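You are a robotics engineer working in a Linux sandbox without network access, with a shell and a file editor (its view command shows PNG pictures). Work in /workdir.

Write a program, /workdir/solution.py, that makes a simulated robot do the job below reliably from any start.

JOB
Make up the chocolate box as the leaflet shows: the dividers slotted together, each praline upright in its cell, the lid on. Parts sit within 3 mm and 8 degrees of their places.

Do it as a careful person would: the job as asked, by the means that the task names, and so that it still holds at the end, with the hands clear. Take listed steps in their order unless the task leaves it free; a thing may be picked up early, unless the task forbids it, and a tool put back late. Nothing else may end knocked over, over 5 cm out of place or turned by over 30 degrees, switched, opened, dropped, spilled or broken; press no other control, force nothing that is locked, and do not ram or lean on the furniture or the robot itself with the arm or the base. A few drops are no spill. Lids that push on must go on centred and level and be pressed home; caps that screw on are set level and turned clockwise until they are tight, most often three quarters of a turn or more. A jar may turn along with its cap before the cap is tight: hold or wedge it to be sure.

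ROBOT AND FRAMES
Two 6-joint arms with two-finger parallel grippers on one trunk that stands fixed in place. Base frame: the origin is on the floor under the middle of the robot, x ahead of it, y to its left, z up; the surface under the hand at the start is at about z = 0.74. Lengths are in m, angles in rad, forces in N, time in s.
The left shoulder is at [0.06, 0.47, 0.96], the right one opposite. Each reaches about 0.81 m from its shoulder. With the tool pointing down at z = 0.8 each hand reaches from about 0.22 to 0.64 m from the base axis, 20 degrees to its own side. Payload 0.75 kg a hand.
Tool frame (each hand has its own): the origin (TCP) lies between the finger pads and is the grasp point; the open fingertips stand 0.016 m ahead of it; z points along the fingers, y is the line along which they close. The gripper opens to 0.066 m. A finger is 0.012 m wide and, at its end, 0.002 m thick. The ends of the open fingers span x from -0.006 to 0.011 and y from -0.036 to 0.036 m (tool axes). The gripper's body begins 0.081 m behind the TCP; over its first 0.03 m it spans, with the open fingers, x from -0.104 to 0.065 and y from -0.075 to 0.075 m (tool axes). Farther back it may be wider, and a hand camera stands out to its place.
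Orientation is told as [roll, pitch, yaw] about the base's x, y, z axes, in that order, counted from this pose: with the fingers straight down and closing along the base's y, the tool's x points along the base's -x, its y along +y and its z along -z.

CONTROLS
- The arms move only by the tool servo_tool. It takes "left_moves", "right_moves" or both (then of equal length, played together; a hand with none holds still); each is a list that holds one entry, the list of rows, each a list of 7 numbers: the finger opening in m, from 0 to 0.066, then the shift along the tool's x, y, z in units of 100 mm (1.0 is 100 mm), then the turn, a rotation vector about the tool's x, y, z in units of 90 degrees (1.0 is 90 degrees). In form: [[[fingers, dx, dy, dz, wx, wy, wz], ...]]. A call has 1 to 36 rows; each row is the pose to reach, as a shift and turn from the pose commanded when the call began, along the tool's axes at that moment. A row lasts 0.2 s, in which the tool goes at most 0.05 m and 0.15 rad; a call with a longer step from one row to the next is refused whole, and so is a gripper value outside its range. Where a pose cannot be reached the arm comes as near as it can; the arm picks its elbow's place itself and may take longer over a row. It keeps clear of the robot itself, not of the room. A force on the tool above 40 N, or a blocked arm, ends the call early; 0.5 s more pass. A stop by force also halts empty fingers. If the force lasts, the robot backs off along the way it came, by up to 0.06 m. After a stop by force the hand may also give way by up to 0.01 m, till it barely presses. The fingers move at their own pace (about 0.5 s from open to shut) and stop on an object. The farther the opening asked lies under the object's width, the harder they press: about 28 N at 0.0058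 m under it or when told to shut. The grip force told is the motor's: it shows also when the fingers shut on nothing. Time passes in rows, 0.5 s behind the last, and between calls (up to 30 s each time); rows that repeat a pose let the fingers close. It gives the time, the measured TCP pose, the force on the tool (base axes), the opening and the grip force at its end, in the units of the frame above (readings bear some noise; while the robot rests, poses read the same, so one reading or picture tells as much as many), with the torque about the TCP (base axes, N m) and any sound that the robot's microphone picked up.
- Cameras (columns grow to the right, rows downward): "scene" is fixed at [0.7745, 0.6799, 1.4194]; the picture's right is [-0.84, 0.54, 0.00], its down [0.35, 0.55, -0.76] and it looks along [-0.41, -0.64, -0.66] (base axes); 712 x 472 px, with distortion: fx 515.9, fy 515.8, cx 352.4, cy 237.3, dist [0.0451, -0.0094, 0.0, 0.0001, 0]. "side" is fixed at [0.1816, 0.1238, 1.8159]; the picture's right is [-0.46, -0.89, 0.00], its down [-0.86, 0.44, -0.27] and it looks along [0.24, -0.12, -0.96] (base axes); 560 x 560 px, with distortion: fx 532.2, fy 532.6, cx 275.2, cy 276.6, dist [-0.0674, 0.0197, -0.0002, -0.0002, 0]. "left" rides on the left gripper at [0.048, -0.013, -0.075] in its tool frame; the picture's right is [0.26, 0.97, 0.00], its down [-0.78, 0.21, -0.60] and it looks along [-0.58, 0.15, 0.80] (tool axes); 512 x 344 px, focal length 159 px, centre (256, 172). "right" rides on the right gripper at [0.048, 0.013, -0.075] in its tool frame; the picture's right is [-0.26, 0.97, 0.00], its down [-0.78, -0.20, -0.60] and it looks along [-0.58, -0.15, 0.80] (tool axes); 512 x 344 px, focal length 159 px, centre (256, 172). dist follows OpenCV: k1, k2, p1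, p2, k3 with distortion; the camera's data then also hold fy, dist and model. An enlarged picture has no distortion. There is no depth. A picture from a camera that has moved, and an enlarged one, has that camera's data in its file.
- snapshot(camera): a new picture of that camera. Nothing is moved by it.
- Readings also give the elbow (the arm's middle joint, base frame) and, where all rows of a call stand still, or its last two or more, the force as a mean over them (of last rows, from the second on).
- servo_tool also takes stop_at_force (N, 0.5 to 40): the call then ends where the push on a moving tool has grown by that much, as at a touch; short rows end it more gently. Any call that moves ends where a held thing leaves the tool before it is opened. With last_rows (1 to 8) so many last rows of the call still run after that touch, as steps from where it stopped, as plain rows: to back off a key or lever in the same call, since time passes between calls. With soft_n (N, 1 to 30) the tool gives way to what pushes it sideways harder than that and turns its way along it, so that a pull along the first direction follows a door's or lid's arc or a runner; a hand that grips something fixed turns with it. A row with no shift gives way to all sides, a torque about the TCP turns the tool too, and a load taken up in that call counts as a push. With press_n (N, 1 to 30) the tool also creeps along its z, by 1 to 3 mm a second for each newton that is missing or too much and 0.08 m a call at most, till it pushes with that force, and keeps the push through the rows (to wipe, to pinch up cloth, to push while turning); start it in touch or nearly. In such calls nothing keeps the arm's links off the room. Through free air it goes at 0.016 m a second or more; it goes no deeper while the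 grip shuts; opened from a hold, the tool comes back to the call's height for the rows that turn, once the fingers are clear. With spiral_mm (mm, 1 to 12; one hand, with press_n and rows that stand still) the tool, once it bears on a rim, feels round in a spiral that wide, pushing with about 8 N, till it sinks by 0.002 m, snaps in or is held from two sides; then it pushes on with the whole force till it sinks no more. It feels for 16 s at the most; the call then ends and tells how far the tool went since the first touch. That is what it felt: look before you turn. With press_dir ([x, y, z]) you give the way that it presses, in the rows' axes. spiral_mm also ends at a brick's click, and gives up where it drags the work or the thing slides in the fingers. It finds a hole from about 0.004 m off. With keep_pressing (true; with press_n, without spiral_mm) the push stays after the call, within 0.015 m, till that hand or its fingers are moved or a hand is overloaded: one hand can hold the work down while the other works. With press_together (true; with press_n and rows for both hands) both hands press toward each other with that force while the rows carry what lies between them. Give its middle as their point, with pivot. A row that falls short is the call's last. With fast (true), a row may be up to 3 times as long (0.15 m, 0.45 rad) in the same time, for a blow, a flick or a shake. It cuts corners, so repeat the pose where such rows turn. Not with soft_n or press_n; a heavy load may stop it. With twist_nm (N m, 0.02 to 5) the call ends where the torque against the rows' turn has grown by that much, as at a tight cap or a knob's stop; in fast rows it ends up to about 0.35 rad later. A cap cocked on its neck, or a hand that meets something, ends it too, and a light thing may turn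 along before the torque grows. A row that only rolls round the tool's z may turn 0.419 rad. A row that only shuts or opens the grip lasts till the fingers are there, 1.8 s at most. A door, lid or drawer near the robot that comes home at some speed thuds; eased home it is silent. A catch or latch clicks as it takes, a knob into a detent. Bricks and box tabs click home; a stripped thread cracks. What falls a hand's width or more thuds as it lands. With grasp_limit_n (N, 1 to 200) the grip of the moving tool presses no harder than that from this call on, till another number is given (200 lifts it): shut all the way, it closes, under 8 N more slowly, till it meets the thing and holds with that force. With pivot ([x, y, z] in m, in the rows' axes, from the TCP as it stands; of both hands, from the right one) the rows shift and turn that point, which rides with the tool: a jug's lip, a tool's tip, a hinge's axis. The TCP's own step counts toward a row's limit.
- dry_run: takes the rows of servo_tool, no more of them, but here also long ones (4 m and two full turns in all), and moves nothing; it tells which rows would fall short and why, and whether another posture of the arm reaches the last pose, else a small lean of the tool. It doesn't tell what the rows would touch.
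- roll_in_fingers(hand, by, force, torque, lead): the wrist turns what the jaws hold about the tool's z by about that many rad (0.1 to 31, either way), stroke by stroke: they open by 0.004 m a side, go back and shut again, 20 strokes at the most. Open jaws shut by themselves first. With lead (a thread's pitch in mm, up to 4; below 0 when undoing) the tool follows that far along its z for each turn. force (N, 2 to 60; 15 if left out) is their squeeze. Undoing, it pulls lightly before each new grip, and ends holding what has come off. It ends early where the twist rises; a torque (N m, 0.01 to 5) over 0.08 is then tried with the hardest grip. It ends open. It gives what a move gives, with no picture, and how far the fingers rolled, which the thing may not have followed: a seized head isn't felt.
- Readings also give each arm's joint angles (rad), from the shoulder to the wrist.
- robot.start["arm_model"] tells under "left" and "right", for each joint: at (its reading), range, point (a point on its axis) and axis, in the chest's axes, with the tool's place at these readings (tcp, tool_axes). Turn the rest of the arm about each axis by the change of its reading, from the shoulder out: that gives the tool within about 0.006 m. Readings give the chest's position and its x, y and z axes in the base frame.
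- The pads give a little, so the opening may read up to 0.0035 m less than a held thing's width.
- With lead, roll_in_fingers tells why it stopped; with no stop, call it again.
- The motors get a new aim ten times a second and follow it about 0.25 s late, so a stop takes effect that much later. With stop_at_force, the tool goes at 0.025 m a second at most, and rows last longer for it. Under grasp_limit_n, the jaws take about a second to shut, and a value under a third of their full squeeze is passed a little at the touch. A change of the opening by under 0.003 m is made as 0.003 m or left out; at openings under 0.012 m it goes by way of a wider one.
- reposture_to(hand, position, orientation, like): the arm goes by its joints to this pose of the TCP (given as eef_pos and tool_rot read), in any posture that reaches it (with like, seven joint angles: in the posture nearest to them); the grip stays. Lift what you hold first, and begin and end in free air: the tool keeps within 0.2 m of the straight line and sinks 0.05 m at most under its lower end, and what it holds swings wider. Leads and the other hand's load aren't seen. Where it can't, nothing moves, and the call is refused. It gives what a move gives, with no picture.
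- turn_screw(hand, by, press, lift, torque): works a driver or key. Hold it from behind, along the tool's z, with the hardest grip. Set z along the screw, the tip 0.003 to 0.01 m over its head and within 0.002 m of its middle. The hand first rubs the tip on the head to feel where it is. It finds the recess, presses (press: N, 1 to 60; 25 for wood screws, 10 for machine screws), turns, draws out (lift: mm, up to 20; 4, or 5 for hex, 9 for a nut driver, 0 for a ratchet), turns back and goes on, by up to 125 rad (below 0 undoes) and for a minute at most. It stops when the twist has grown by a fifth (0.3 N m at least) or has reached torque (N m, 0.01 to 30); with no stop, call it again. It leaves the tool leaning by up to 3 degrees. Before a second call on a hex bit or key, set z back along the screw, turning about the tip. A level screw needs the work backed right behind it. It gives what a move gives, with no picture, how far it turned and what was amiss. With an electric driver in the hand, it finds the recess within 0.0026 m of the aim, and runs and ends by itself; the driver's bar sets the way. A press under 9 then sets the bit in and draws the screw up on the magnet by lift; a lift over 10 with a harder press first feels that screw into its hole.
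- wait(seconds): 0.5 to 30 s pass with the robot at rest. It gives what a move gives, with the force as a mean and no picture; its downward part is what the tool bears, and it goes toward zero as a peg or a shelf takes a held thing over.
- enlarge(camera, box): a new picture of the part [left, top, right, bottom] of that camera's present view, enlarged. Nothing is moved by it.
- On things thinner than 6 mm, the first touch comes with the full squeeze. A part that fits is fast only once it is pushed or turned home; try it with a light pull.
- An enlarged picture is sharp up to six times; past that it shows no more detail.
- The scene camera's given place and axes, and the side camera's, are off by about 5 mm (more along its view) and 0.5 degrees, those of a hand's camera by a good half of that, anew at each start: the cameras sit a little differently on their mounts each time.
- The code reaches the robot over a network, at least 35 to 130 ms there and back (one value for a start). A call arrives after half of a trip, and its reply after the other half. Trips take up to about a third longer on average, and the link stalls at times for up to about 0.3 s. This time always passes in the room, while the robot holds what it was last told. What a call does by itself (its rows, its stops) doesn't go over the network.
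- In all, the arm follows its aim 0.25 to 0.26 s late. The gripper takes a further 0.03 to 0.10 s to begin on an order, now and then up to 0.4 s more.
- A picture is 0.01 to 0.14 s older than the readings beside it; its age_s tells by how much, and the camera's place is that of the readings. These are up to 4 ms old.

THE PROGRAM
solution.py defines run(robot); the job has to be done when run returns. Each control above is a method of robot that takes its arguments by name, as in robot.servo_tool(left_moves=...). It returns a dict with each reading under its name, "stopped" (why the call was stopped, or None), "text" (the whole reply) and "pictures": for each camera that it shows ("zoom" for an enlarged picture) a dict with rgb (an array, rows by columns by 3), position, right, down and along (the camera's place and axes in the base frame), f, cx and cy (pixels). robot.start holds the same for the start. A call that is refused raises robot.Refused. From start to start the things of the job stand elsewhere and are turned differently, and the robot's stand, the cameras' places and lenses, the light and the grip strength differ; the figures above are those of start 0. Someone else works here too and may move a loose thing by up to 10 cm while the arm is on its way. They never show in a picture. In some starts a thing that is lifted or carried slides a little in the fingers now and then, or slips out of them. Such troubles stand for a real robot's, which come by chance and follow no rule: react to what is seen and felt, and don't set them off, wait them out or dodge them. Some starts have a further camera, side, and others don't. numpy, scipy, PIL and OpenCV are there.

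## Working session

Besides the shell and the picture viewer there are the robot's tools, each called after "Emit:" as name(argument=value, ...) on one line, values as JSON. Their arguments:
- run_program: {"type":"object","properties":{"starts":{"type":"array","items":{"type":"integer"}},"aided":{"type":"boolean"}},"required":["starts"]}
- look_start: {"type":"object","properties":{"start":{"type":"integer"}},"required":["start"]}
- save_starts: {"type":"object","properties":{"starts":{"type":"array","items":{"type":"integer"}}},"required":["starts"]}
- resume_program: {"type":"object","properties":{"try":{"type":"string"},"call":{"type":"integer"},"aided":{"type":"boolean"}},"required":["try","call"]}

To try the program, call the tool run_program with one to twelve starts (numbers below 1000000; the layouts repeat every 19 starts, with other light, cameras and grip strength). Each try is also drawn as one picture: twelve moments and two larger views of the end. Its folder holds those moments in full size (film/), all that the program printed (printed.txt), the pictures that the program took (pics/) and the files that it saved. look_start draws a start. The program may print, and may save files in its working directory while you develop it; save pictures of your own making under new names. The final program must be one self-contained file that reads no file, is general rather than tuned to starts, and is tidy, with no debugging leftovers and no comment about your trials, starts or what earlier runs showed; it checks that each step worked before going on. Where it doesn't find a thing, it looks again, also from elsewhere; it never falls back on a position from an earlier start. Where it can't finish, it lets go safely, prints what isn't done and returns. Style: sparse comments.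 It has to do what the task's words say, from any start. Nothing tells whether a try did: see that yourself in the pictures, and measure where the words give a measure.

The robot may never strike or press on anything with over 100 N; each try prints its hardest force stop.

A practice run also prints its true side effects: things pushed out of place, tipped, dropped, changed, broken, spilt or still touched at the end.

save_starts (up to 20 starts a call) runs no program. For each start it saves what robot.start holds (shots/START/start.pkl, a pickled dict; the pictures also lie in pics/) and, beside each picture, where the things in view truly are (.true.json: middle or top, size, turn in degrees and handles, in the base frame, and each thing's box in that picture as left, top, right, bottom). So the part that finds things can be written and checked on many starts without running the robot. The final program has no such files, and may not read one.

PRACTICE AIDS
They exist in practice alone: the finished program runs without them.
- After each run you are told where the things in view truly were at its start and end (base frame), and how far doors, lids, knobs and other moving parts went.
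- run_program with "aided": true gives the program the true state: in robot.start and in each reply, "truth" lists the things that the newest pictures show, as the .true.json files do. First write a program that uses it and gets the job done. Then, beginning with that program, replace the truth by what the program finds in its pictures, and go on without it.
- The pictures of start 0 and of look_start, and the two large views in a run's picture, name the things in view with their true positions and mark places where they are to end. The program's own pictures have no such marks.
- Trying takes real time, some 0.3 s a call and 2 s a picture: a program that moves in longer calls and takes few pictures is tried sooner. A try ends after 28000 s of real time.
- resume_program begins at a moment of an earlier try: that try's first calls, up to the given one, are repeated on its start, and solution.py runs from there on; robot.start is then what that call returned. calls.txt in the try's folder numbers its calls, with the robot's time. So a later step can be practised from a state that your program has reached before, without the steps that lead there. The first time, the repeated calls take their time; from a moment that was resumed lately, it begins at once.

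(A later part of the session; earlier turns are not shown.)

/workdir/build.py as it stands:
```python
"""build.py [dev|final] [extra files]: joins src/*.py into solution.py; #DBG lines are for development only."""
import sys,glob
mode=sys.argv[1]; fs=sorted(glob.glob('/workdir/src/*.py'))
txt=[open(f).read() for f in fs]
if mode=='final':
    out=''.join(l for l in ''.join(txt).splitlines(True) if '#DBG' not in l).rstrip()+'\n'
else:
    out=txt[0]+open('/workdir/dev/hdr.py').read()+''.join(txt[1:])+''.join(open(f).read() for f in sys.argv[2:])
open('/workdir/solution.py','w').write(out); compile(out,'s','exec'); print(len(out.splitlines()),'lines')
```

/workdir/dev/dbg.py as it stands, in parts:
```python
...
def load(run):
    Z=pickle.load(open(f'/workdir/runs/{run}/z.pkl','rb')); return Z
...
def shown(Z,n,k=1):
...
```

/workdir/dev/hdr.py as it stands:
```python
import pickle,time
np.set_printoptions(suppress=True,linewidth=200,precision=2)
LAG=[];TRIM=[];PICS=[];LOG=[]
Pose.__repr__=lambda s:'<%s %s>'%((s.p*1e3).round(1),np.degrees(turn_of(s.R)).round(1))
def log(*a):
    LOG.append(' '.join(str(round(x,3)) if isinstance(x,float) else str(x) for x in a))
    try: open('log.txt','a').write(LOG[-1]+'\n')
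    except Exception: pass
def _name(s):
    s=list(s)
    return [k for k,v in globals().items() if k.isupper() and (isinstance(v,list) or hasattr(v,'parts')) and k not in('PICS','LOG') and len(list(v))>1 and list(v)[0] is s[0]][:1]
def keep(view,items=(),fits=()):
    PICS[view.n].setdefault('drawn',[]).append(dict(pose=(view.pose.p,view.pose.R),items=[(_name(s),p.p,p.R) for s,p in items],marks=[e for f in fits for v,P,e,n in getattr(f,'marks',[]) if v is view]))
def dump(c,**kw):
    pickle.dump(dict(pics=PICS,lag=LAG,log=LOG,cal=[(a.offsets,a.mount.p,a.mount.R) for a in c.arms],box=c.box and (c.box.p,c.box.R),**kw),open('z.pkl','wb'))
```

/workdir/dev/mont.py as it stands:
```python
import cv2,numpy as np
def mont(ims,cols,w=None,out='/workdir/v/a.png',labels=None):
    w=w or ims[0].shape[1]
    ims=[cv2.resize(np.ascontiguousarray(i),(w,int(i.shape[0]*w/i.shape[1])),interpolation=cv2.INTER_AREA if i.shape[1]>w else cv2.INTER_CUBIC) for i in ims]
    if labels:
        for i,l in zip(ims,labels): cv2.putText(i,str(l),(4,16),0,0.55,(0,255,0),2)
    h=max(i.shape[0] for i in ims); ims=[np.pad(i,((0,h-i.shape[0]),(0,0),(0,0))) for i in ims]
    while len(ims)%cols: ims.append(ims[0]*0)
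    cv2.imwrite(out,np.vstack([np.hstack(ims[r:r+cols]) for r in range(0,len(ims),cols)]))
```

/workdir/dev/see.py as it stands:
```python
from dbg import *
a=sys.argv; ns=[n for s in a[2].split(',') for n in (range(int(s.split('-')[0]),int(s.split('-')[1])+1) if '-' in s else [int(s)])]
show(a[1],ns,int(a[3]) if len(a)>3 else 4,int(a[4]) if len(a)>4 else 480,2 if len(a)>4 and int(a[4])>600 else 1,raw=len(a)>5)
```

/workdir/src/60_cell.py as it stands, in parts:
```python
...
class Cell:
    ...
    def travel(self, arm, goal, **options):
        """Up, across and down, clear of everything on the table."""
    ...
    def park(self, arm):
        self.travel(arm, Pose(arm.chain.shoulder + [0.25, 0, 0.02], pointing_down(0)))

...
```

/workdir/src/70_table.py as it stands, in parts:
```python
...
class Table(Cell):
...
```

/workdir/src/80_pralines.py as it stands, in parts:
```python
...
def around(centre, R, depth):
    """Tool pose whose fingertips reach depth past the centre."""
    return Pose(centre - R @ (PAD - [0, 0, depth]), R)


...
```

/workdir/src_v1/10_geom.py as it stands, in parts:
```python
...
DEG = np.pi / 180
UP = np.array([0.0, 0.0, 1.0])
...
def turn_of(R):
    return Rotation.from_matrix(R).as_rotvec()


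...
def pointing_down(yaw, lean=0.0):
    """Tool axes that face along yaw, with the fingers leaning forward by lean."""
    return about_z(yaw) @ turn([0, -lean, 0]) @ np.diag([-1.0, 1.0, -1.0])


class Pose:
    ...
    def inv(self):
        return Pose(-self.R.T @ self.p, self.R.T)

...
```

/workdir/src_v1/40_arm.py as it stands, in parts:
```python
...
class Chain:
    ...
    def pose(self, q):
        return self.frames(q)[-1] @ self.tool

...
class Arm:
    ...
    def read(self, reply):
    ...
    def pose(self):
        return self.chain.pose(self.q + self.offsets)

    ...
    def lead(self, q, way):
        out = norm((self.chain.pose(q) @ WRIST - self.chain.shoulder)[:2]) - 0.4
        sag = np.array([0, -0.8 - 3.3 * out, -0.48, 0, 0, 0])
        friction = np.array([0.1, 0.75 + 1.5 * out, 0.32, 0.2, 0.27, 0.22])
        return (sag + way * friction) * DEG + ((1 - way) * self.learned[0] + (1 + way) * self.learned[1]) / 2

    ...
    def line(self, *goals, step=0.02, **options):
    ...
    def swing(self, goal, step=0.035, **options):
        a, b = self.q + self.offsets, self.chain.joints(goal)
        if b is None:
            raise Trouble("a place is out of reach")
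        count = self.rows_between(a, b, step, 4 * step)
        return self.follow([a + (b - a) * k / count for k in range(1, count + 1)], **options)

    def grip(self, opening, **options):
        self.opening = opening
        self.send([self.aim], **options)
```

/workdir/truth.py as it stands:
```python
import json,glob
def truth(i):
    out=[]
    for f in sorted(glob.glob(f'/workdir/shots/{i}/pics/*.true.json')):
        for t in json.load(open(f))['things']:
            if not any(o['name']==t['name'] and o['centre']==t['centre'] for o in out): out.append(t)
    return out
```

```bash
cd /workdir; for s in 19 22; do echo == $s; sed -n '/^PACK/,$p' runs/016_start$s/log.txt | grep -E 'PACK|gripped|in hand|release|opened|LANDED|stand_up|examine|take' | sed 's/array//g; s/np.float64//g; s/  */ /g; s/\[ /[/g' | awk '/PACK|stand_up/{printf "\n"}{printf "%s |",$0}' | cut -c1-420 | head -12; done
```

```text
== 19

PACK 1 [60. -20. 14.2] 4.4 [([-59., 20.]), ([-45., 20.])] 0.0 |take 123 [-0.1 0.09 0.15] 3 0.92 0.88 | gripped 1 24.2 [0.86 0.42 14.98] 5.2 | in hand 125 [0.86 0. 14.98] [1.78 -0.56 14.44] 4 0.69 | release 9.0 [0.67 1.68 9.9 ] [-5.4 -11.7 -0.6] | opened 27.4 [0.67 1.48 10.01] | LANDED 127 [0.37 1.9 0.74] 0.81 |
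PACK 2 [20. -20. 14.2] 2.2 [([-59., 10.]), ([-45., 10.])] -0.002 |take 128 [-0.69 -0.33 1.85] 2 0.92 0.88 | gripped 2 24.7 [2.41 0.11 17.76] 5.0 | in hand 130 [2.41 0. 17.76] [3.75 -0.48 18.11] 2 0.96 | release 3.7 [-0.08 0.43 4.68] [1.9 3.2 -1.8] | opened 27.6 [0.02 0.33 4.68] | LANDED 132 [0.79 -0.59 0.05] 0.74 |
PACK 3 [-20. -20. 14.2] 2.9 [([-44., 0.]), ([-90., 0.])] 0.002 |take 133 [-0.53 -0.11 2. ] 3 0.79 0.57 | gripped 3 24.0 [3.37 -0.8 13.95] 5.3 | in hand 135 [3.37 -0. 13.95] [2.69 -0.24 15.44] 1 0.6 | release 4.1 [0.26 -0.19 4.86] [3.5 8.7 -1.1] | opened 27.1 [0.27 -0.29 4.86] | LANDED 137 [-0.08 -0.44 0.11] 0.38 |
PACK 4 [-60. -20. 14.2] 3.6 [([-74., 10.]), ([-135., 10.])] 0.0 |take 138 [-0.32 -0.13 0.8 ] 1 0.78 0.88 | gripped 4 24.7 [2.84 0.24 16. ] 5.0 | in hand 140 [2.84 0. 16. ] [2.65 0.27 16.32] 1 0.84 | release 4.5 [-0.56 0.05 4.65] [-1.4 -2.2 3.4] | opened 27.8 [-0.76 0.15 4.55] | LANDED 142 [-1.47 -0.13 0.35] 0.83 |
PACK 3 [60. 20. 14.2] 4.4 [([-59., 20.]), ([-345., 20.])] -0.002 |take 143 [-0.37 0.1 0.05] 0 0.79 0.78 | gripped 3 24.7 [0.94 0.47 14.99] 4.0 | in hand 145 [0.94 0. 14.99] [1.1 -0.68 13.92] 1 0.77 | release 11.2 [-0.53 0.09 12.15] [0.4 1.2 3.4] | opened 27.6 [-0.43 -0.02 12.16] | LANDED 147 [0.8 -0.17 0.54] 0.5 |
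PACK 4 [20. 20. 14.2] 3.6 [([-74., 5.]), ([-90., 5.])] 0.002 |take 148 [-0.43 0.07 1.1 ] 5 0.64 0.85 | gripped 4 24.5 [3.13 0.88 14.55] 5.0 | in hand 150 [3.13 0. 14.55] [2.86 -0.15 15.43] 1 0.81 | release 4.7 [-0.49 1.35 6.14] [-1.5 -2.4 -0.7] | opened 27.4 [0.26 1.27 6.14] | LANDED 152 [-0.56 1.28 0.23] 0.79 |
stand_up 24 [105. -10. 15. 30.] [456. -212. 746.] |take 153 [-0.41 0.1 1.52] 24 0.98 0.92 | gripped 2 24.5 [2.91 -0.14 12.9 ] 2.8 |examine [154, 155] [456. -212. 757.] 2 [454.06 -213.25 757.35] 4 0.87 0.69 |
PACK 2 [-20. 20. 14.2] 2.1 [([-59., 0.]), ([-90., 0.])] 0.0 |take 156 [-0.44 0.1 -0.04] 1 0.87 0.75 | gripped 2 24.2 [2.77 1.15 14.68] 2.6 | in hand 158 [2.77 0. 14.68] [2.95 0.25 13.82] 3 0.87 | release 5.8 [-0.52 0.21 5.72] [-4.5 -8.4 2.3] | opened 27.4 [-0.63 0.32 5.72] | LANDED 160 [-1.08 0.15 0.21] 0.8 |
PACK 1 [-60. 20. 14.2] 3.2 [([-44., 0.]), ([-45., 0.])] -0.002 |take 161 [-0.25 0.09 -0.27] 4 0.83 0.8 | gripped 1 24.2 [2.13 -0.66 15.07] 5.2 | in hand 163 [2.13 -0. 15.07] [2.38 -0.42 15.14] 4 0.79 | release 8.6 [-0.22 0.48 8.7 ] [-4.2 -8.4 3. ] | opened 26.4 [-0.45 1.12 8.5 ] | LANDED 165 [-0.91 0.66 0.16] 0.72 |
== 22

PACK 1 [60. -20. 14.2] 5.2 [([-119., 20.]), ([-75., 20.])] 0.0 |take 117 [-0.66 -0.52 1.02] 4 0.91 0.87 | gripped 1 24.6 [2.23 1.05 15.32] 4.0 | in hand 119 [2.23 0. 15.32] [2.8 0.06 14.88] 3 0.78 | release 9.9 [-0.12 -0.57 11.16] [2.4 4.1 -2.1] | opened 27.5 [-0.07 -0.67 11.36] | LANDED 121 [0.83 1.66 0.48] 0.7 |
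PACK 2 [20. -20. 14.2] 3.3 [([-120., 20.]), ([-90., 20.])] -0.002 |take 122 [-0.84 -0.76 1.97] 2 0.98 0.91 | gripped 2 24.6 [4.91 -0.83 17.12] 3.9 | in hand 124 [4.91 -0. 17.12] [4.71 -0.32 17.08] 0 0.74 | release 4.6 [-0.18 0.1 5.23] [0.8 1.3 -2.2] | opened 27.9 [-0.24 -0.17 5.63] | LANDED 126 [-0.46 -0.79 0.23] 0.76 |
PACK 3 [-20. -20. 14.2] 4.7 [([-90., 20.]), ([-90., 20.])] 0.002 |take 127 [-0.25 -0.18 -0.04] 1 0.74 0.8 | gripped 3 24.4 [3.2 1.52 14.91] 3.8 | in hand 129 [3.2 0. 14.91] [3.27 -0.71 14.11] 0 0.75 | release 7.9 [-0.36 0.34 7.63] [7.9 10.8 -6.2] | opened 27.9 [-0.38 -0.21 10.57] | LANDED 131 [-0.77 -0.86 0.17] 0.38 |
PACK 4 [-60. -20. 14.2] 5.4 [([-105., 20.]), ([-105., 20.])] 0.0 |take 132 [-0.37 -0.44 0.64] 1 0.57 0.81 | gripped 4 25.0 [1.39 -0.35 16.11] 3.1 | in hand 134 [1.39 -0. 16.11] [2.36 -0.58 16.03] 1 0.73 | release 8.9 [-0.66 -1.83 12.69] [-1.6 -3. 6.1] | opened 27.9 [-1.53 -1.75 12.58] | LANDED 136 [-0.94 1.38 0.36] 0.63 |
PACK 3 [60. 20. 14.2] 4.0 [([-121., 15.]), ([-420., 15.])] -0.002 |take 137 [-0.13 -0.29 0.55] 2 0.77 0.76 | gripped 3 24.1 [3.8 0.7 18.92] 3.5 | in hand 139 [3.8 0. 18.92] [1.84 -0.85 17.83] 1 0.73 | release 7.8 [-0.15 -0.16 8.56] [1.6 3.2 -1. ] | opened 27.1 [0.06 -1.18 8.7 ] | LANDED 141 [-1.26 0.63 -0.09] 0.43 |
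stand_up 179 [45. 40. -40. -30.] [486. -414. 740.] |take 142 [-0.4 -0.9 0.28] 179 0.79 0.89 | gripped 4 25.0 [2.64 0.57 11.97] 4.9 |examine [143, 144] [486. -414. 751.] 4 [483.93 -423.74 750.61] 132 1.01 0.79 |
stand_up 127 [352. 50. -40. 30.] [488. -514. 740.] |take 145 [-22.9 -3.16 -0. ] 127 0.12 0.0 |examine [147, 148] [256. -120. 754.] 4 [249. -114.37 713.96] 18 -0.27 0.05 |examine [149, 150] [282. -238. 754.] 1 [273.54 -236.47 749.96] 128 0.97 0.76 |
stand_up 132 [300. 50. -40. -30.] [486. -414. 740.] |take 151 [-1.87 3.39 2.17] 129 0.38 0.83 |examine [153, 154] [484. -426. 754.] 4 [483.76 -423.62 749.92] 131 0.99 0.79 |
stand_up 128 [352. 50. -40. 30.] [488. -514. 740.] |take 155 [-13.37 13.5 -0. ] 128 -0.03 0.0 |examine [157, 158] [282. -238. 754.] 1 [273.46 -236.6 750.41] 127 0.97 0.83 |
stand_up 131 [300. 40. -40. -30.] [486. -414. 740.] |take 159 [-0.42 1.57 2.43] 131 0.82 0.96 | gripped 4 0.0 [80.27 65.83 164.93] 0.1 |examine [161, 162] [484. -426. 754.] 4 [483.69 -423.88 750.87] 131 0.98 0.77 |
stand_up 127 [352. 50. -40. 30.] [488. -514. 740.] |take 163 [-12.9 15.93 -0. ] 127 0.01 0.0 |examine [165, 166] [282. -238. 754.] 1 [273.51 -236.62 750.47] 128 0.96 0.9 |
```

```bash
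cd /workdir/dev; grep -E 'CHECK|False|blocked|STOP' ../runs/016_start22/log.txt | head -12 | cut -c1-80; python3 see.py 016_start22 118,120,123,125,128,130,133,135,138,140 5 400 raw
```

```text
 CHECK 157 <[ 0.3  0.6 -0.1] [-0.2  0.1  0.4]> 0.9
 CHECK 77 <[0.2 0.8 0.5] [-0.2  0.2  0.4]> 1.2
 CHECK 77 <[ 0.  -0.5  0.3] [0.4 0.1 0.3]> 0.8
 CHECK 77 <[0.3 1.  0.1] [0.6 0.2 0.4]> 1.2
     trim 10 False [-1.9  0.6 -3.1  0.4]
     trim 8 False [  39.9    1.4 -177.8   -2. ]
     trim 8 False [  56.4    1.5 -180.5   -2.2]
     trim 8 False [  87.     3.8 -175.2   -0.6]
```

View /workdir/v/a.png

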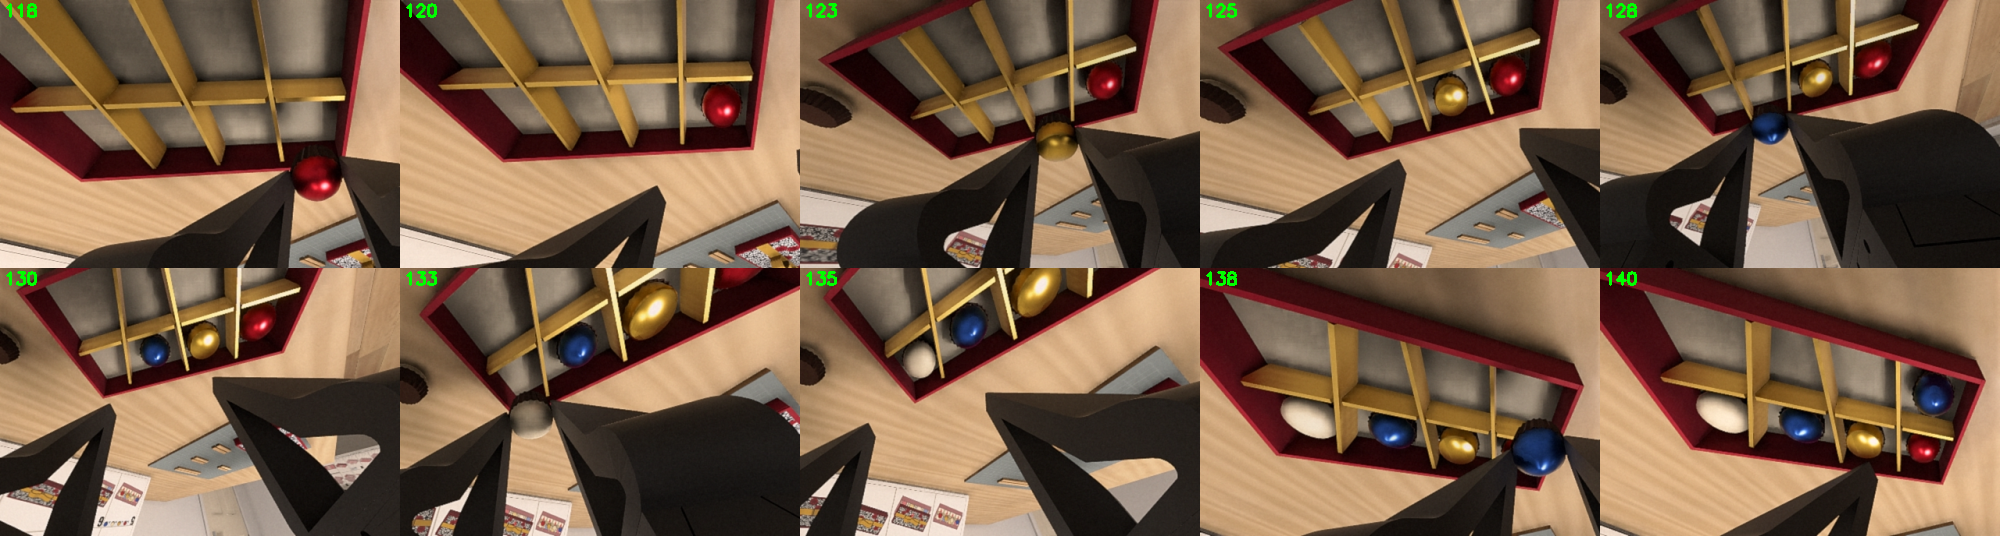

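```bash
cd /workdir; cat > dev/x5.py <<'E'
def run(robot):
    import traceback
    c=Table(robot); a=c.right
    def lag(t):
        e=a.chain.pose(a.aim-a.lead(a.q,a.way)); p=a.chain.pose(a.q)
        log(t,'lag',((e.p-p.p)*1e3).round(1),(turn_of(e.R@p.R.T)/DEG).round(1),'q',(a.q/DEG).round(0),'aim',(a.aim/DEG).round(0),a.force,a.reply['stopped'])
    def txt(r): log('   TEXT',[l for l in r['text'].split('\n') if not l.startswith(('left_','right_','chest','t:'))],[k for k in r if not k.startswith(('left_','right_','chest'))])
    def dry(goal):
        s=(a.chain.pose(a.aim).inv@goal).vector
        r=robot.dry_run(right_moves=[[[.04,*(s[:3]*10).tolist(),*(s[3:]*2/np.pi).tolist()]]]); log('DRY',r['text'],[k for k in r])
    try:
        c.park(c.left); c.park(a); lag('park')
        g=around(np.array([.273,-.236,.80]),pointing_down(352*DEG,50*DEG),.004)
        dry(g); dry(around(np.array([.45,-.236,.80]),pointing_down(352*DEG,40*DEG),.004)); dry(Pose([.9,-.2,.8],pointing_down(0)))
        a.swing(g+UP*.05); lag('swing'); txt(a.reply)
        a.line(g); lag('down'); txt(a.reply)
        c.park(a); lag('park'); txt(a.reply)
        for _ in range(2):
            r=a.reply; q=a.q.copy(); a.read(robot.reposture_to(hand='right',position=list(r['right_eef_pos']),orientation=list(r['right_tool_rot']),like=list(r['right_joint angles']))); txt(a.reply)
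            a.aim=q; a.way[:]=0; lag('reposture')
            a.line(a.pose+[.03,0,.03]); lag('moved')
        for limit in (8,15,None):
            a.opening=0; g=Pose([.33,-.52,.80],pointing_down(0)); c.travel(a,g); lag('above')
            a.line(g+UP*(-.06 if limit else -.13),step=.005,**({'stop_at_force':limit} if limit else {})); lag('touch'); txt(a.reply); log(a.pose)
            a.read(robot.wait(seconds=.5)); lag('wait')
            a.line(a.pose+UP*.04); lag('up')
            a.line(a.pose+[.02,.02,.02]); lag('up2')
            r=a.reply; q=a.q.copy(); a.read(robot.reposture_to(hand='right',position=list(r['right_eef_pos']),orientation=list(r['right_tool_rot']),like=list(r['right_joint angles']))); a.aim=q; a.way[:]=0; lag('rep')
        a.grip(0); log('empty gap',a.gap); c.left.grip(0); log('empty gap',c.left.gap)
    except Exception: log(traceback.format_exc()); print(traceback.format_exc()[-200:])
E
python3 build.py dev dev/x5.py; for s in 23 25 31 26; do echo == $s; sed -n '/^PACK/,$p' runs/016_start$s/log.txt | grep -E 'PACK|gripped|stand_up|STOP|False|take' | sed 's/array//g; s/np.float64//g; s/  */ /g; s/\[ /[/g' | awk '/PACK|stand_up/{printf "\n"}{printf "%s |",$0}' | cut -c1-210 | tail -n +4 | head -6; done
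```

```text
1738 lines
== 23
PACK 3 [-20. -20. 14.2] 6.0 [([-120., 30.]), ([-90., 30.])] 0.002 |take 131 [-1.9 -1. 1.77] 2 0.9 0.92 | gripped 3 24.4 [2.55 -0.09 14.67] 3.6 |
PACK 4 [-60. -20. 14.2] 6.6 [([-120., 30.]), ([-105., 30.])] 0.0 |take 136 [-1.48 -0.59 1.18] 0 0.71 0.87 | trim 8 False [126.3 0.2 -197.3 0.4] | gripped 4 0.0 [-29.73 1.73 249.3 ] 15.1 |
PACK 4 [-60. -20. 14.2] 6.6 [([-120., 30.]), ([-105., 30.])] 0.0 |take 140 [-1.42 -0.28 1.58] 1 0.72 0.85 | trim 8 False [111.3 -0.8 -186.8 0. ] | gripped 4 0.0 [-13.78 -0.01 234.64] 14.8 |
PACK 4 [-60. -20. 14.2] 6.6 [([-120., 30.]), ([-105., 30.])] 0.0 |take 144 [-1.22 0.07 1.77] 2 0.75 0.85 | trim 8 False [96.1 1. -168.4 0.6] | gripped 4 0.0 [0.59 3.11 211.52] 16.8 |
PACK 4 [-60. -20. 14.2] 6.6 [([-120., 30.]), ([-105., 30.])] 0.0 |take 148 [-1.25 0.34 1.27] 1 0.74 0.86 | trim 8 False [85.4 -0.4 -143.8 -0.1] | gripped 4 0.0 [0.65 -1.06 184.36] 16.9 |
PACK 4 [-60. -20. 14.2] 6.6 [([-120., 30.]), ([-105., 30.])] 0.0 |take 152 [-1.88 -0.87 2.19] 0 0.74 0.87 | trim 8 False [108. 4.1 -355.6 -0.6] | gripped 4 0.0 [91.94 14.7 377.8 ] 16.7 |
== 25
stand_up 17 [82. 0. 15. 15.] [482. -392. 740.] |take 123 [0.31 -0.37 1.51] 17 1.04 0.96 | gripped 2 24.3 [2.03 -0.19 12.09] 5.7 |
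PACK 2 [20. -20. 14.2] 4.8 [([-135., 30.]), ([-90., 30.])] -0.002 |take 126 [-1.37 -0.56 0.86] 1 0.97 0.88 | gripped 2 24.3 [5.81 1.06 17.21] 5.3 |
PACK 3 [-20. -20. 14.2] 6.2 [([-105., 30.]), ([-90., 30.])] 0.002 |take 131 [-1.55 -0.77 1.69] 2 0.87 0.88 | trim 8 False [116.1 -3.9 -86.6 -0.1] | gripped 3 0.0 [-77.55 -3.81 137.13] 0.0 |
PACK 3 [-20. -20. 14.2] 6.2 [([-105., 30.]), ([-90., 30.])] 0.002 |take 135 [-0.9 -0.99 0.42] 1 0.84 0.81 | trim 8 False [103. -2.1 -66.1 0.1] | gripped 3 0.0 [-72.37 -3.12 112.73] 0.0 |
PACK 3 [-20. -20. 14.2] 6.2 [([-105., 30.]), ([-90., 30.])] 0.002 |take 139 [-0.52 -0.68 0.47] 1 0.84 0.82 | trim 8 False [91.5 -1.2 -37.5 -0.1] | gripped 3 0.0 [-70.26 -0.55 83.1 ] 11.9 |
PACK 3 [-20. -20. 14.2] 6.2 [([-105., 30.]), ([-90., 30.])] 0.002 |take 143 [-0.98 -0.96 1.19] 2 0.84 0.85 | trim 8 False [85.3 -0.8 -15.6 1.6] | gripped 3 0.0 [-71. -0.63 63.34] 4.5 |
== 31
PACK 3 [-20. -20. 14.2] 4.8 [([-106., 20.]), ([-90., 20.])] 0.002 |take 127 [-1.33 -0.17 1.98] 2 0.92 0.79 | gripped 3 24.5 [1.18 1.02 14.13] 4.1 |
PACK 4 [-60. -20. 14.2] 5.6 [([-121., 20.]), ([-105., 20.])] 0.0 |take 132 [-1.23 -0.07 1.29] 1 0.6 0.91 | gripped 4 24.8 [3.76 0.13 16.91] 5.2 | trim 10 False [-1.8 -0.7 -1.9 0.5] |
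PACK 3 [60. 20. 14.2] 4.1 [([-106., 15.]), ([-420., 15.])] -0.002 |take 137 [-0.6 -0.57 2.1 ] 1 0.88 0.75 | gripped 3 23.8 [1.92 -0.7 18.33] 6.9 |
stand_up 93 [7. 20. 45. 15.] [478. -374. 740.] |take 142 [-1.33 1.09 0.93] 93 1.04 0.9 | gripped 2 25.2 [4.4 -1.23 14.01] 3.5 |
stand_up 131 [90. 50. -40. -30.] [490. -466. 740.] |take 145 [-0.56 -2.37 1.31] 128 -0.0 0.77 |
stand_up 92 [7. -30. 45. 15.] [478. -374. 740.] |take 149 [2.09 0.77 2.08] 92 0.84 0.76 | gripped 2 24.1 [1.03 -0.52 12.26] 4.0 |
== 26
PACK 3 [20. 20. 14.2] 4.8 [([74., 20.]), ([90., 20.])] 0.002 |take 162 [-0.84 -0.81 0.65] 2 0.84 0.78 | gripped 3 24.0 [3.28 0.72 14.76] 6.3 |
PACK 4 [60. 20. 14.2] 5.6 [([59., 20.]), ([75., 20.])] 0.0 |take 167 [-0.93 -1.04 0.91] 1 0.53 0.9 | gripped 4 24.2 [2.66 -0.55 15.94] 12.8 |
stand_up 15 [30. 10. -5. 30.] [378. -230. 746.] |take 172 [-1.08 -0.06 1.39] 3 0.66 0.83 | gripped 4 24.6 [3.76 1.25 12.44] 3.9 |
stand_up 92 [7. 50. -40. 45.] [480. -378. 740.] |take 175 [-20.71 9.55 -0. ] 92 -0.6 0.0 |
stand_up 92 [7. 50. -40. 45.] [480. -378. 740.] |take 217 [-23.45 6.5 -0. ] 92 -0.61 0.0 |
stand_up 91 [7. 50. -40. 45.] [480. -378. 740.] |take 259 [2.6 0.76 0. ] 91 0.0 0.0 |STOP right stopped in row 1 (right hand): the arm was blocked (hand on the robot's body); the commanded pose is now the measu
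```

Emit:
run_program(starts=[19], aided=true)

```text
start 19: the program ran to its end; ended at 51 s after 37 calls; force stops 1, the hardest at 58 N; side effects: none; picture: runs/017_start19/film.png
truly, at the start (base frame, m): chocolate box middle [0.457, 0.015, 0.755], turned -112.0 degrees; long divider middle [0.558, 0.287, 0.756], turned -102.0 degrees; short divider middle [0.507, 0.38, 0.756], turned -102.0 degrees; short divider middle [0.482, 0.263, 0.756], turned -102.0 degrees; short divider middle [0.416, 0.267, 0.756], turned -102.0 degrees; red praline middle [0.374, -0.179, 0.756], turned -118.0 degrees; gold praline middle [0.29, -0.151, 0.753], turned -178.0 degrees; blue praline middle [0.31, -0.217, 0.757], turned -153.0 degrees; white praline middle [0.507, -0.338, 0.756], turned 77.0 degrees; blue praline middle [0.583, -0.221, 0.757], turned -34.0 degrees; white praline middle [0.521, -0.279, 0.756], turned 93.0 degrees; gold praline middle [0.326, -0.328, 0.756], turned 179.0 degrees; red praline middle [0.418, -0.289, 0.756], turned 136.0 degrees; chocolate box lid middle [0.354, 0.351, 0.765], turned -102.0 degrees; chocolate box parts board middle [0.456, -0.265, 0.743], turned -77.0 degrees; chocolate box parts board middle [0.45, 0.331, 0.746], turned -102.0 degrees
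truly, at the end (base frame, m): chocolate box middle [0.457, 0.015, 0.755], turned -112.0 degrees; long divider middle [0.558, 0.287, 0.756], turned -102.0 degrees; short divider middle [0.507, 0.38, 0.756], turned -102.0 degrees; short divider middle [0.482, 0.263, 0.756], turned -102.0 degrees; short divider middle [0.416, 0.267, 0.756], turned -102.0 degrees; red praline middle [0.374, -0.179, 0.756], turned -118.0 degrees; gold praline middle [0.29, -0.151, 0.753], turned -178.0 degrees; blue praline middle [0.31, -0.217, 0.757], turned -153.0 degrees; white praline middle [0.507, -0.338, 0.756], turned 77.0 degrees; blue praline middle [0.583, -0.221, 0.757], turned -34.0 degrees; white praline middle [0.521, -0.279, 0.756], turned 93.0 degrees; gold praline middle [0.326, -0.328, 0.756], turned 179.0 degrees; red praline middle [0.418, -0.289, 0.756], turned 136.0 degrees; chocolate box lid middle [0.354, 0.351, 0.765], turned -102.0 degrees; chocolate box parts board middle [0.456, -0.265, 0.743], turned -77.0 degrees; chocolate box parts board middle [0.45, 0.331, 0.746], turned -102.0 degrees
```

```bash
cd /workdir; cut -c1-520 runs/017_start19/log.txt | sed 's/  */ /g'
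```

```text
park lag [-0.5 0.9 0.6] [ 0.2 0. -0.2] q [ -0. -18. 125. -0. 74. -0.] aim [ -0. -19. 124. 0. 74. -0.] [8.2 0. 3.5] None
DRY right hand would fall short: row 1 (row 1: the arm would meet the robot's body; short by 0.031 m and 0.087 rad; no clear posture reaches the last pose from here; it does with the tool turned by [-0.332, 0.052, -0.401] rad about the base axes) ['stopped', 'text', 'right hand would fall short', 'truth', 'pictures']
DRY every row is in reach ['stopped', 'text', 'every row is in reach', 'truth', 'pictures']
DRY right hand would fall short: row 1 (row 1: the arm is stretched; short by 0.301 m and 0.017 rad; no clear posture reaches the last pose from here) ['stopped', 'text', 'right hand would fall short', 'truth', 'pictures']
swing lag [ 1.8 -0.3 1.1] [-0.2 -0.2 0. ] q [ 78. 10. 140. -69. 54. 142.] aim [ 78. 10. 139. -70. 54. 141.] [-0.8 2. 4.1] None
 TEXT ["right joints allow a turn about the tool's z of: [0.524, -5.411]"] ['stopped', 'text', 't', "right joints allow a turn about the tool's z of", 'truth', 'pictures']
down lag [ 2.7 -1.7 -23.7] [-0.1 -0.5 -0.2] q [ 79. 15. 140. -73. 53. 148.] aim [ 78. 21. 139. -78. 51. 154.] [-0.1 1.7 3.6] None
 TEXT ["right hand out of reach, approached as far as the arm can: row 2 (row 2: the arm would meet the robot's body; short by 0.009 m and 0.0 rad)", "right joints allow a turn about the tool's z of: [0.349, -0.698]"] ['stopped', 'text', 't', 'right hand out of reach, approached as far as the arm can', "right joints allow a turn about the tool's z of", 'truth', 'pictures']
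park lag [ 3. 1.4 -21.5] [ 0.5 -0.8 0.1] q [ 0. -20. 121. -1. 79. 0.] aim [ -0. -19. 124. 0. 74. -0.] [ 0.4 -0.3 -6.7] None
 TEXT ["right joints allow a turn about the tool's z of: [2.967, -2.967]"] ['stopped', 'text', 't', "right joints allow a turn about the tool's z of", 'truth', 'pictures']
 TEXT [] ['stopped', 'text', 't', 'truth', 'pictures']
reposture lag [-1.3 0. -2.3] [-0.1 0.5 0. ] q [ 0. -20. 121. -1. 79. 0.] aim [ 0. -20. 121. -1. 79. 0.] [1.8 1.2 5.1] None
moved lag [ 0.4 -0.1 2.2] [-0.1 -0.4 -0.1] q [ 0. -14. 111. -1. 85. 0.] aim [ 0. -14. 110. -1. 85. 0.] [-6.8 0.4 -4.6] None
 TEXT [] ['stopped', 'text', 't', 'truth', 'pictures']
reposture lag [-2.4 0.7 -3.5] [0.2 0.8 0.2] q [ 0. -14. 111. -1. 85. 0.] aim [ 0. -14. 111. -1. 85. 0.] [ 1.6 -0.4 4.4] None
moved lag [0.6 0.7 1.7] [ 0.2 -0.5 0.1] q [ 0. -9. 101. -1. 90. 0.] aim [ 0. -9. 100. -1. 90. 0.] [-7.3 0. -6. ] None
above lag [-1.4 -1. -0.2] [ 0.1 0.2 -0.3] q [-10. 9. 137. -0. 34. -10.] aim [-11. 9. 137. -0. 34. -11.] [ 2.7 -0.1 4.7] None
STOP right stopped in row 12 (right hand): the force on the tool changed by as much as was asked; the commanded pose now lies on the row's line, as far along as the tool got [-2.4 -0.3 -0.5]
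touch lag [0. 0. 0.] [0. 0. 0.] q [-10. 18. 137. -1. 25. -11.] aim [-11. 17. 137. -1. 25. -11.] [-2.4 -0.3 -0.5] stopped in row 12 (right hand): the force on the tool changed by as much as was asked; the commanded pose now lies on the row's line, as far along as the tool got
 TEXT ["right joints allow a turn about the tool's z of: [3.142, -2.793]", "stopped in row 12 (right hand): the force on the tool changed by as much as was asked; the commanded pose now lies on the row's line, as far along as the tool got"] ['stopped', 'text', 't', "right joints allow a turn about the tool's z of", 'stopped in row 12 (right hand)', 'truth', 'pictures']
<[ 330.4 -521. 755.5] [ -1.1 180. -0.5]>
wait lag [ 0.7 -0.1 0.1] [-0.1 -0.2 0.1] q [-11. 18. 137. -1. 25. -11.] aim [-11. 17. 137. -1. 25. -11.] [ 1.8 -0.9 -2.3] None
up lag [ 1.6 -0.3 0.7] [-0.2 -0.5 0. ] q [-11. 10. 137. -0. 34. -11.] aim [-11. 9. 136. -0. 34. -11.] [-2.1 -0.7 -7.1] None
up2 lag [ 0.8 -0.3 0.6] [-0.1 -0.2 0.2] q [ -6. 9. 133. 0. 40. -7.] aim [ -6. 8. 132. 0. 40. -6.] [-2. -0.1 -7.3] None
rep lag [-4.8 1.3 -3.2] [ 0.2 1.1 -0. ] q [ -6. 9. 133. 0. 40. -7.] aim [ -6. 9. 133. 0. 40. -7.] [ 0.9 -0.6 2.8] None
above lag [-0.3 1.5 0.6] [ 0.1 -0.1 0.1] q [-11. 9. 137. -0. 34. -10.] aim [-10. 9. 137. -0. 34. -10.] [ 2.4 -0.3 4.2] None
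STOP right stopped in row 12 (right hand): the force on the tool changed by as much as was asked; the commanded pose now lies on the row's line, as far along as the tool got [-2.9 0.4 3.6]
touch lag [0. 0. 0.] [0. 0. 0.] q [-11. 18. 137. 1. 25. -11.] aim [-11. 17. 137. 0. 25. -11.] [-2.9 0.4 3.6] stopped in row 12 (right hand): the force on the tool changed by as much as was asked; the commanded pose now lies on the row's line, as far along as the tool got
 TEXT ["right joints allow a turn about the tool's z of: [3.142, -2.793]", "stopped in row 12 (right hand): the force on the tool changed by as much as was asked; the commanded pose now lies on the row's line, as far along as the tool got"] ['stopped', 'text', 't', "right joints allow a turn about the tool's z of", 'stopped in row 12 (right hand)', 'truth', 'pictures']
<[ 330.3 -520.2 755.4] [ 0.2 -180. -0.4]>
wait lag [ 0. 0. -0.1] [-0. -0. 0.] q [-11. 18. 137. 1. 25. -11.] aim [-11. 17. 137. 0. 25. -11.] [-3.1 1.2 3.7] None
up lag [1. 0.7 0.4] [ 0. -0.1 -0.1] q [-11. 10. 137. 0. 33. -11.] aim [-11. 9. 136. 0. 33. -11.] [-1.3 1.2 -7.3] None
up2 lag [0.3 0.7 0.6] [ 0.1 -0. 0.1] q [ -6. 9. 133. 0. 39. -7.] aim [ -6. 7. 132. 0. 39. -6.] [-2.3 -0.3 -7.6] None
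rep lag [-5.3 1.1 -4. ] [0.2 1. 0.1] q [ -6. 9. 133. 0. 39. -6.] aim [ -6. 9. 133. 0. 39. -7.] [1.6 0.1 2.8] None
above lag [-1.1 0.2 -0.4] [ 0.1 0.2 -0. ] q [-10. 9. 137. -0. 34. -10.] aim [-11. 9. 137. -0. 34. -10.] [ 3. -1.4 4.7] None
STOP right stopped in row 13 (right hand): the force on the tool passed its limit at 58 N (the readings are from after the stop); the commanded pose is now the measured one [-0.7 -0.5 5.3]
touch lag [0. 0. 0.] [0. 0. 0.] q [-11. 18. 137. 0. 25. -11.] aim [-11. 17. 137. 0. 25. -11.] [-0.7 -0.5 5.3] stopped in row 13 (right hand): the force on the tool passed its limit at 58 N (the readings are from after the stop); the commanded pose is now the measured one
 TEXT ["right joints allow a turn about the tool's z of: [3.142, -2.793]", 'stops so far: 1, the hardest at 58 N', 'stopped in row 13 (right hand): the force on the tool passed its limit at 58 N (the readings are from after the stop); the commanded pose is now the measured one'] ['stopped', 'text', 't', "right joints allow a turn about the tool's z of", 'stops so far', 'stopped in row 13 (right hand)', 'truth', 'pictures']
<[ 331.3 -521. 755.4] [ 0.2 179.7 0.2]>
wait lag [ 0.1 -0.2 -0.2] [-0. -0. -0.1] q [-11. 18. 137. 0. 25. -11.] aim [-11. 17. 137. 0. 25. -11.] [ 4.8 -0.1 -5.9] None
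up lag [ 0.4 0.2 -0.5] [ 0.2 0. -0.2] q [-11. 10. 137. 0. 33. -11.] aim [-11. 9. 136. 0. 33. -11.] [-2.4 0.9 -8.1] None
up2 lag [ 1.1 -0. -0.7] [ 0.2 -0.1 -0.2] q [ -6. 8. 133. 0. 39. -6.] aim [ -6. 7. 132. 0. 39. -6.] [-1.8 -0.8 -8.2] None
rep lag [-4.8 1. -3.6] [ 0. 0.9 -0. ] q [ -6. 8. 133. 0. 39. -6.] aim [ -6. 8. 133. 0. 39. -6.] [ 0.5 -0.2 3.8] None
empty gap 0.0
empty gap 0.0
```

```bash
cd /workdir/dev; cat > p4.py <<'E'
from dbg import *
IM=[];lab=[]
for a in sys.argv[1:]:
    r,ns=a.split(':'); Z=load(r)
    for n in map(int,ns.split(',')):
        IM.append(shown(Z,n)); lab.append(f'{r[-2:]} {n}')
mont(IM,5,w=380,labels=lab)
E
python3 p4.py 016_start22:142,151,159,131,141 016_start31:145,149,150,151 016_start26:172; sed -n '/^stand_up 92/,$p' ../runs/016_start31/log.txt | grep -E 'gripped|stand_up|STOP|False|take|exam' | sed 's/  */ /g' | cut -c1-110 | head -20
```

```text
stand_up 92 [ 7. -30. 45. 15.] [ 478. -374. 740.]
take 149 [2.09 0.77 2.08] 92 0.84 0.76
 gripped 2 24.1 [ 1.03 -0.52 12.26] 4.0
examine [150, 151] [ 478. -374. 751.] 2 [ 476.76 -375.04 747.04] 2 0.94 0.69
stand_up 131 [ 90. 50. -40. -30.] [ 492. -462. 740.]
take 152 [-0.06 -2.74 0.78] 128 0.0 0.77
examine [154, 155] [ 400. -328. 754.] 4 [ 401.51 -330.21 748.98] 131 0.69 0.76
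stand_up 131 [ 90. 50. -40. -30.] [ 492. -462. 740.]
take 156 [-0.05 -2.94 1.05] 128 -0.02 0.77
examine [158, 159] [ 402. -328. 754.] 4 [ 401.47 -330.24 748.93] 131 0.72 0.78
stand_up 131 [ 90. 50. -40. -30.] [ 492. -462. 740.]
take 160 [-0.02 -3.15 1.12] 128 -0.01 0.77
examine [162, 163] [ 400. -328. 754.] 4 [ 401.45 -330.05 748.94] 131 0.7 0.84
stand_up 131 [ 90. 50. -40. -30.] [ 492. -462. 740.]
take 164 [ 0.25 -3.25 0.98] 128 -0.01 0.76
examine [166, 167] [ 402. -328. 754.] 4 [ 401.36 -330.1 749.03] 131 0.71 0.77
stand_up 131 [ 90. 50. -40. -30.] [ 492. -462. 740.]
take 168 [ 0.04 -3.09 0.98] 128 0.01 0.76
examine [170, 171] [ 402. -328. 754.] 4 [ 401.79 -330.16 749.02] 131 0.71 0.75
stand_up 131 [ 90. 50. -40. -30.] [ 492. -462. 740.]
```

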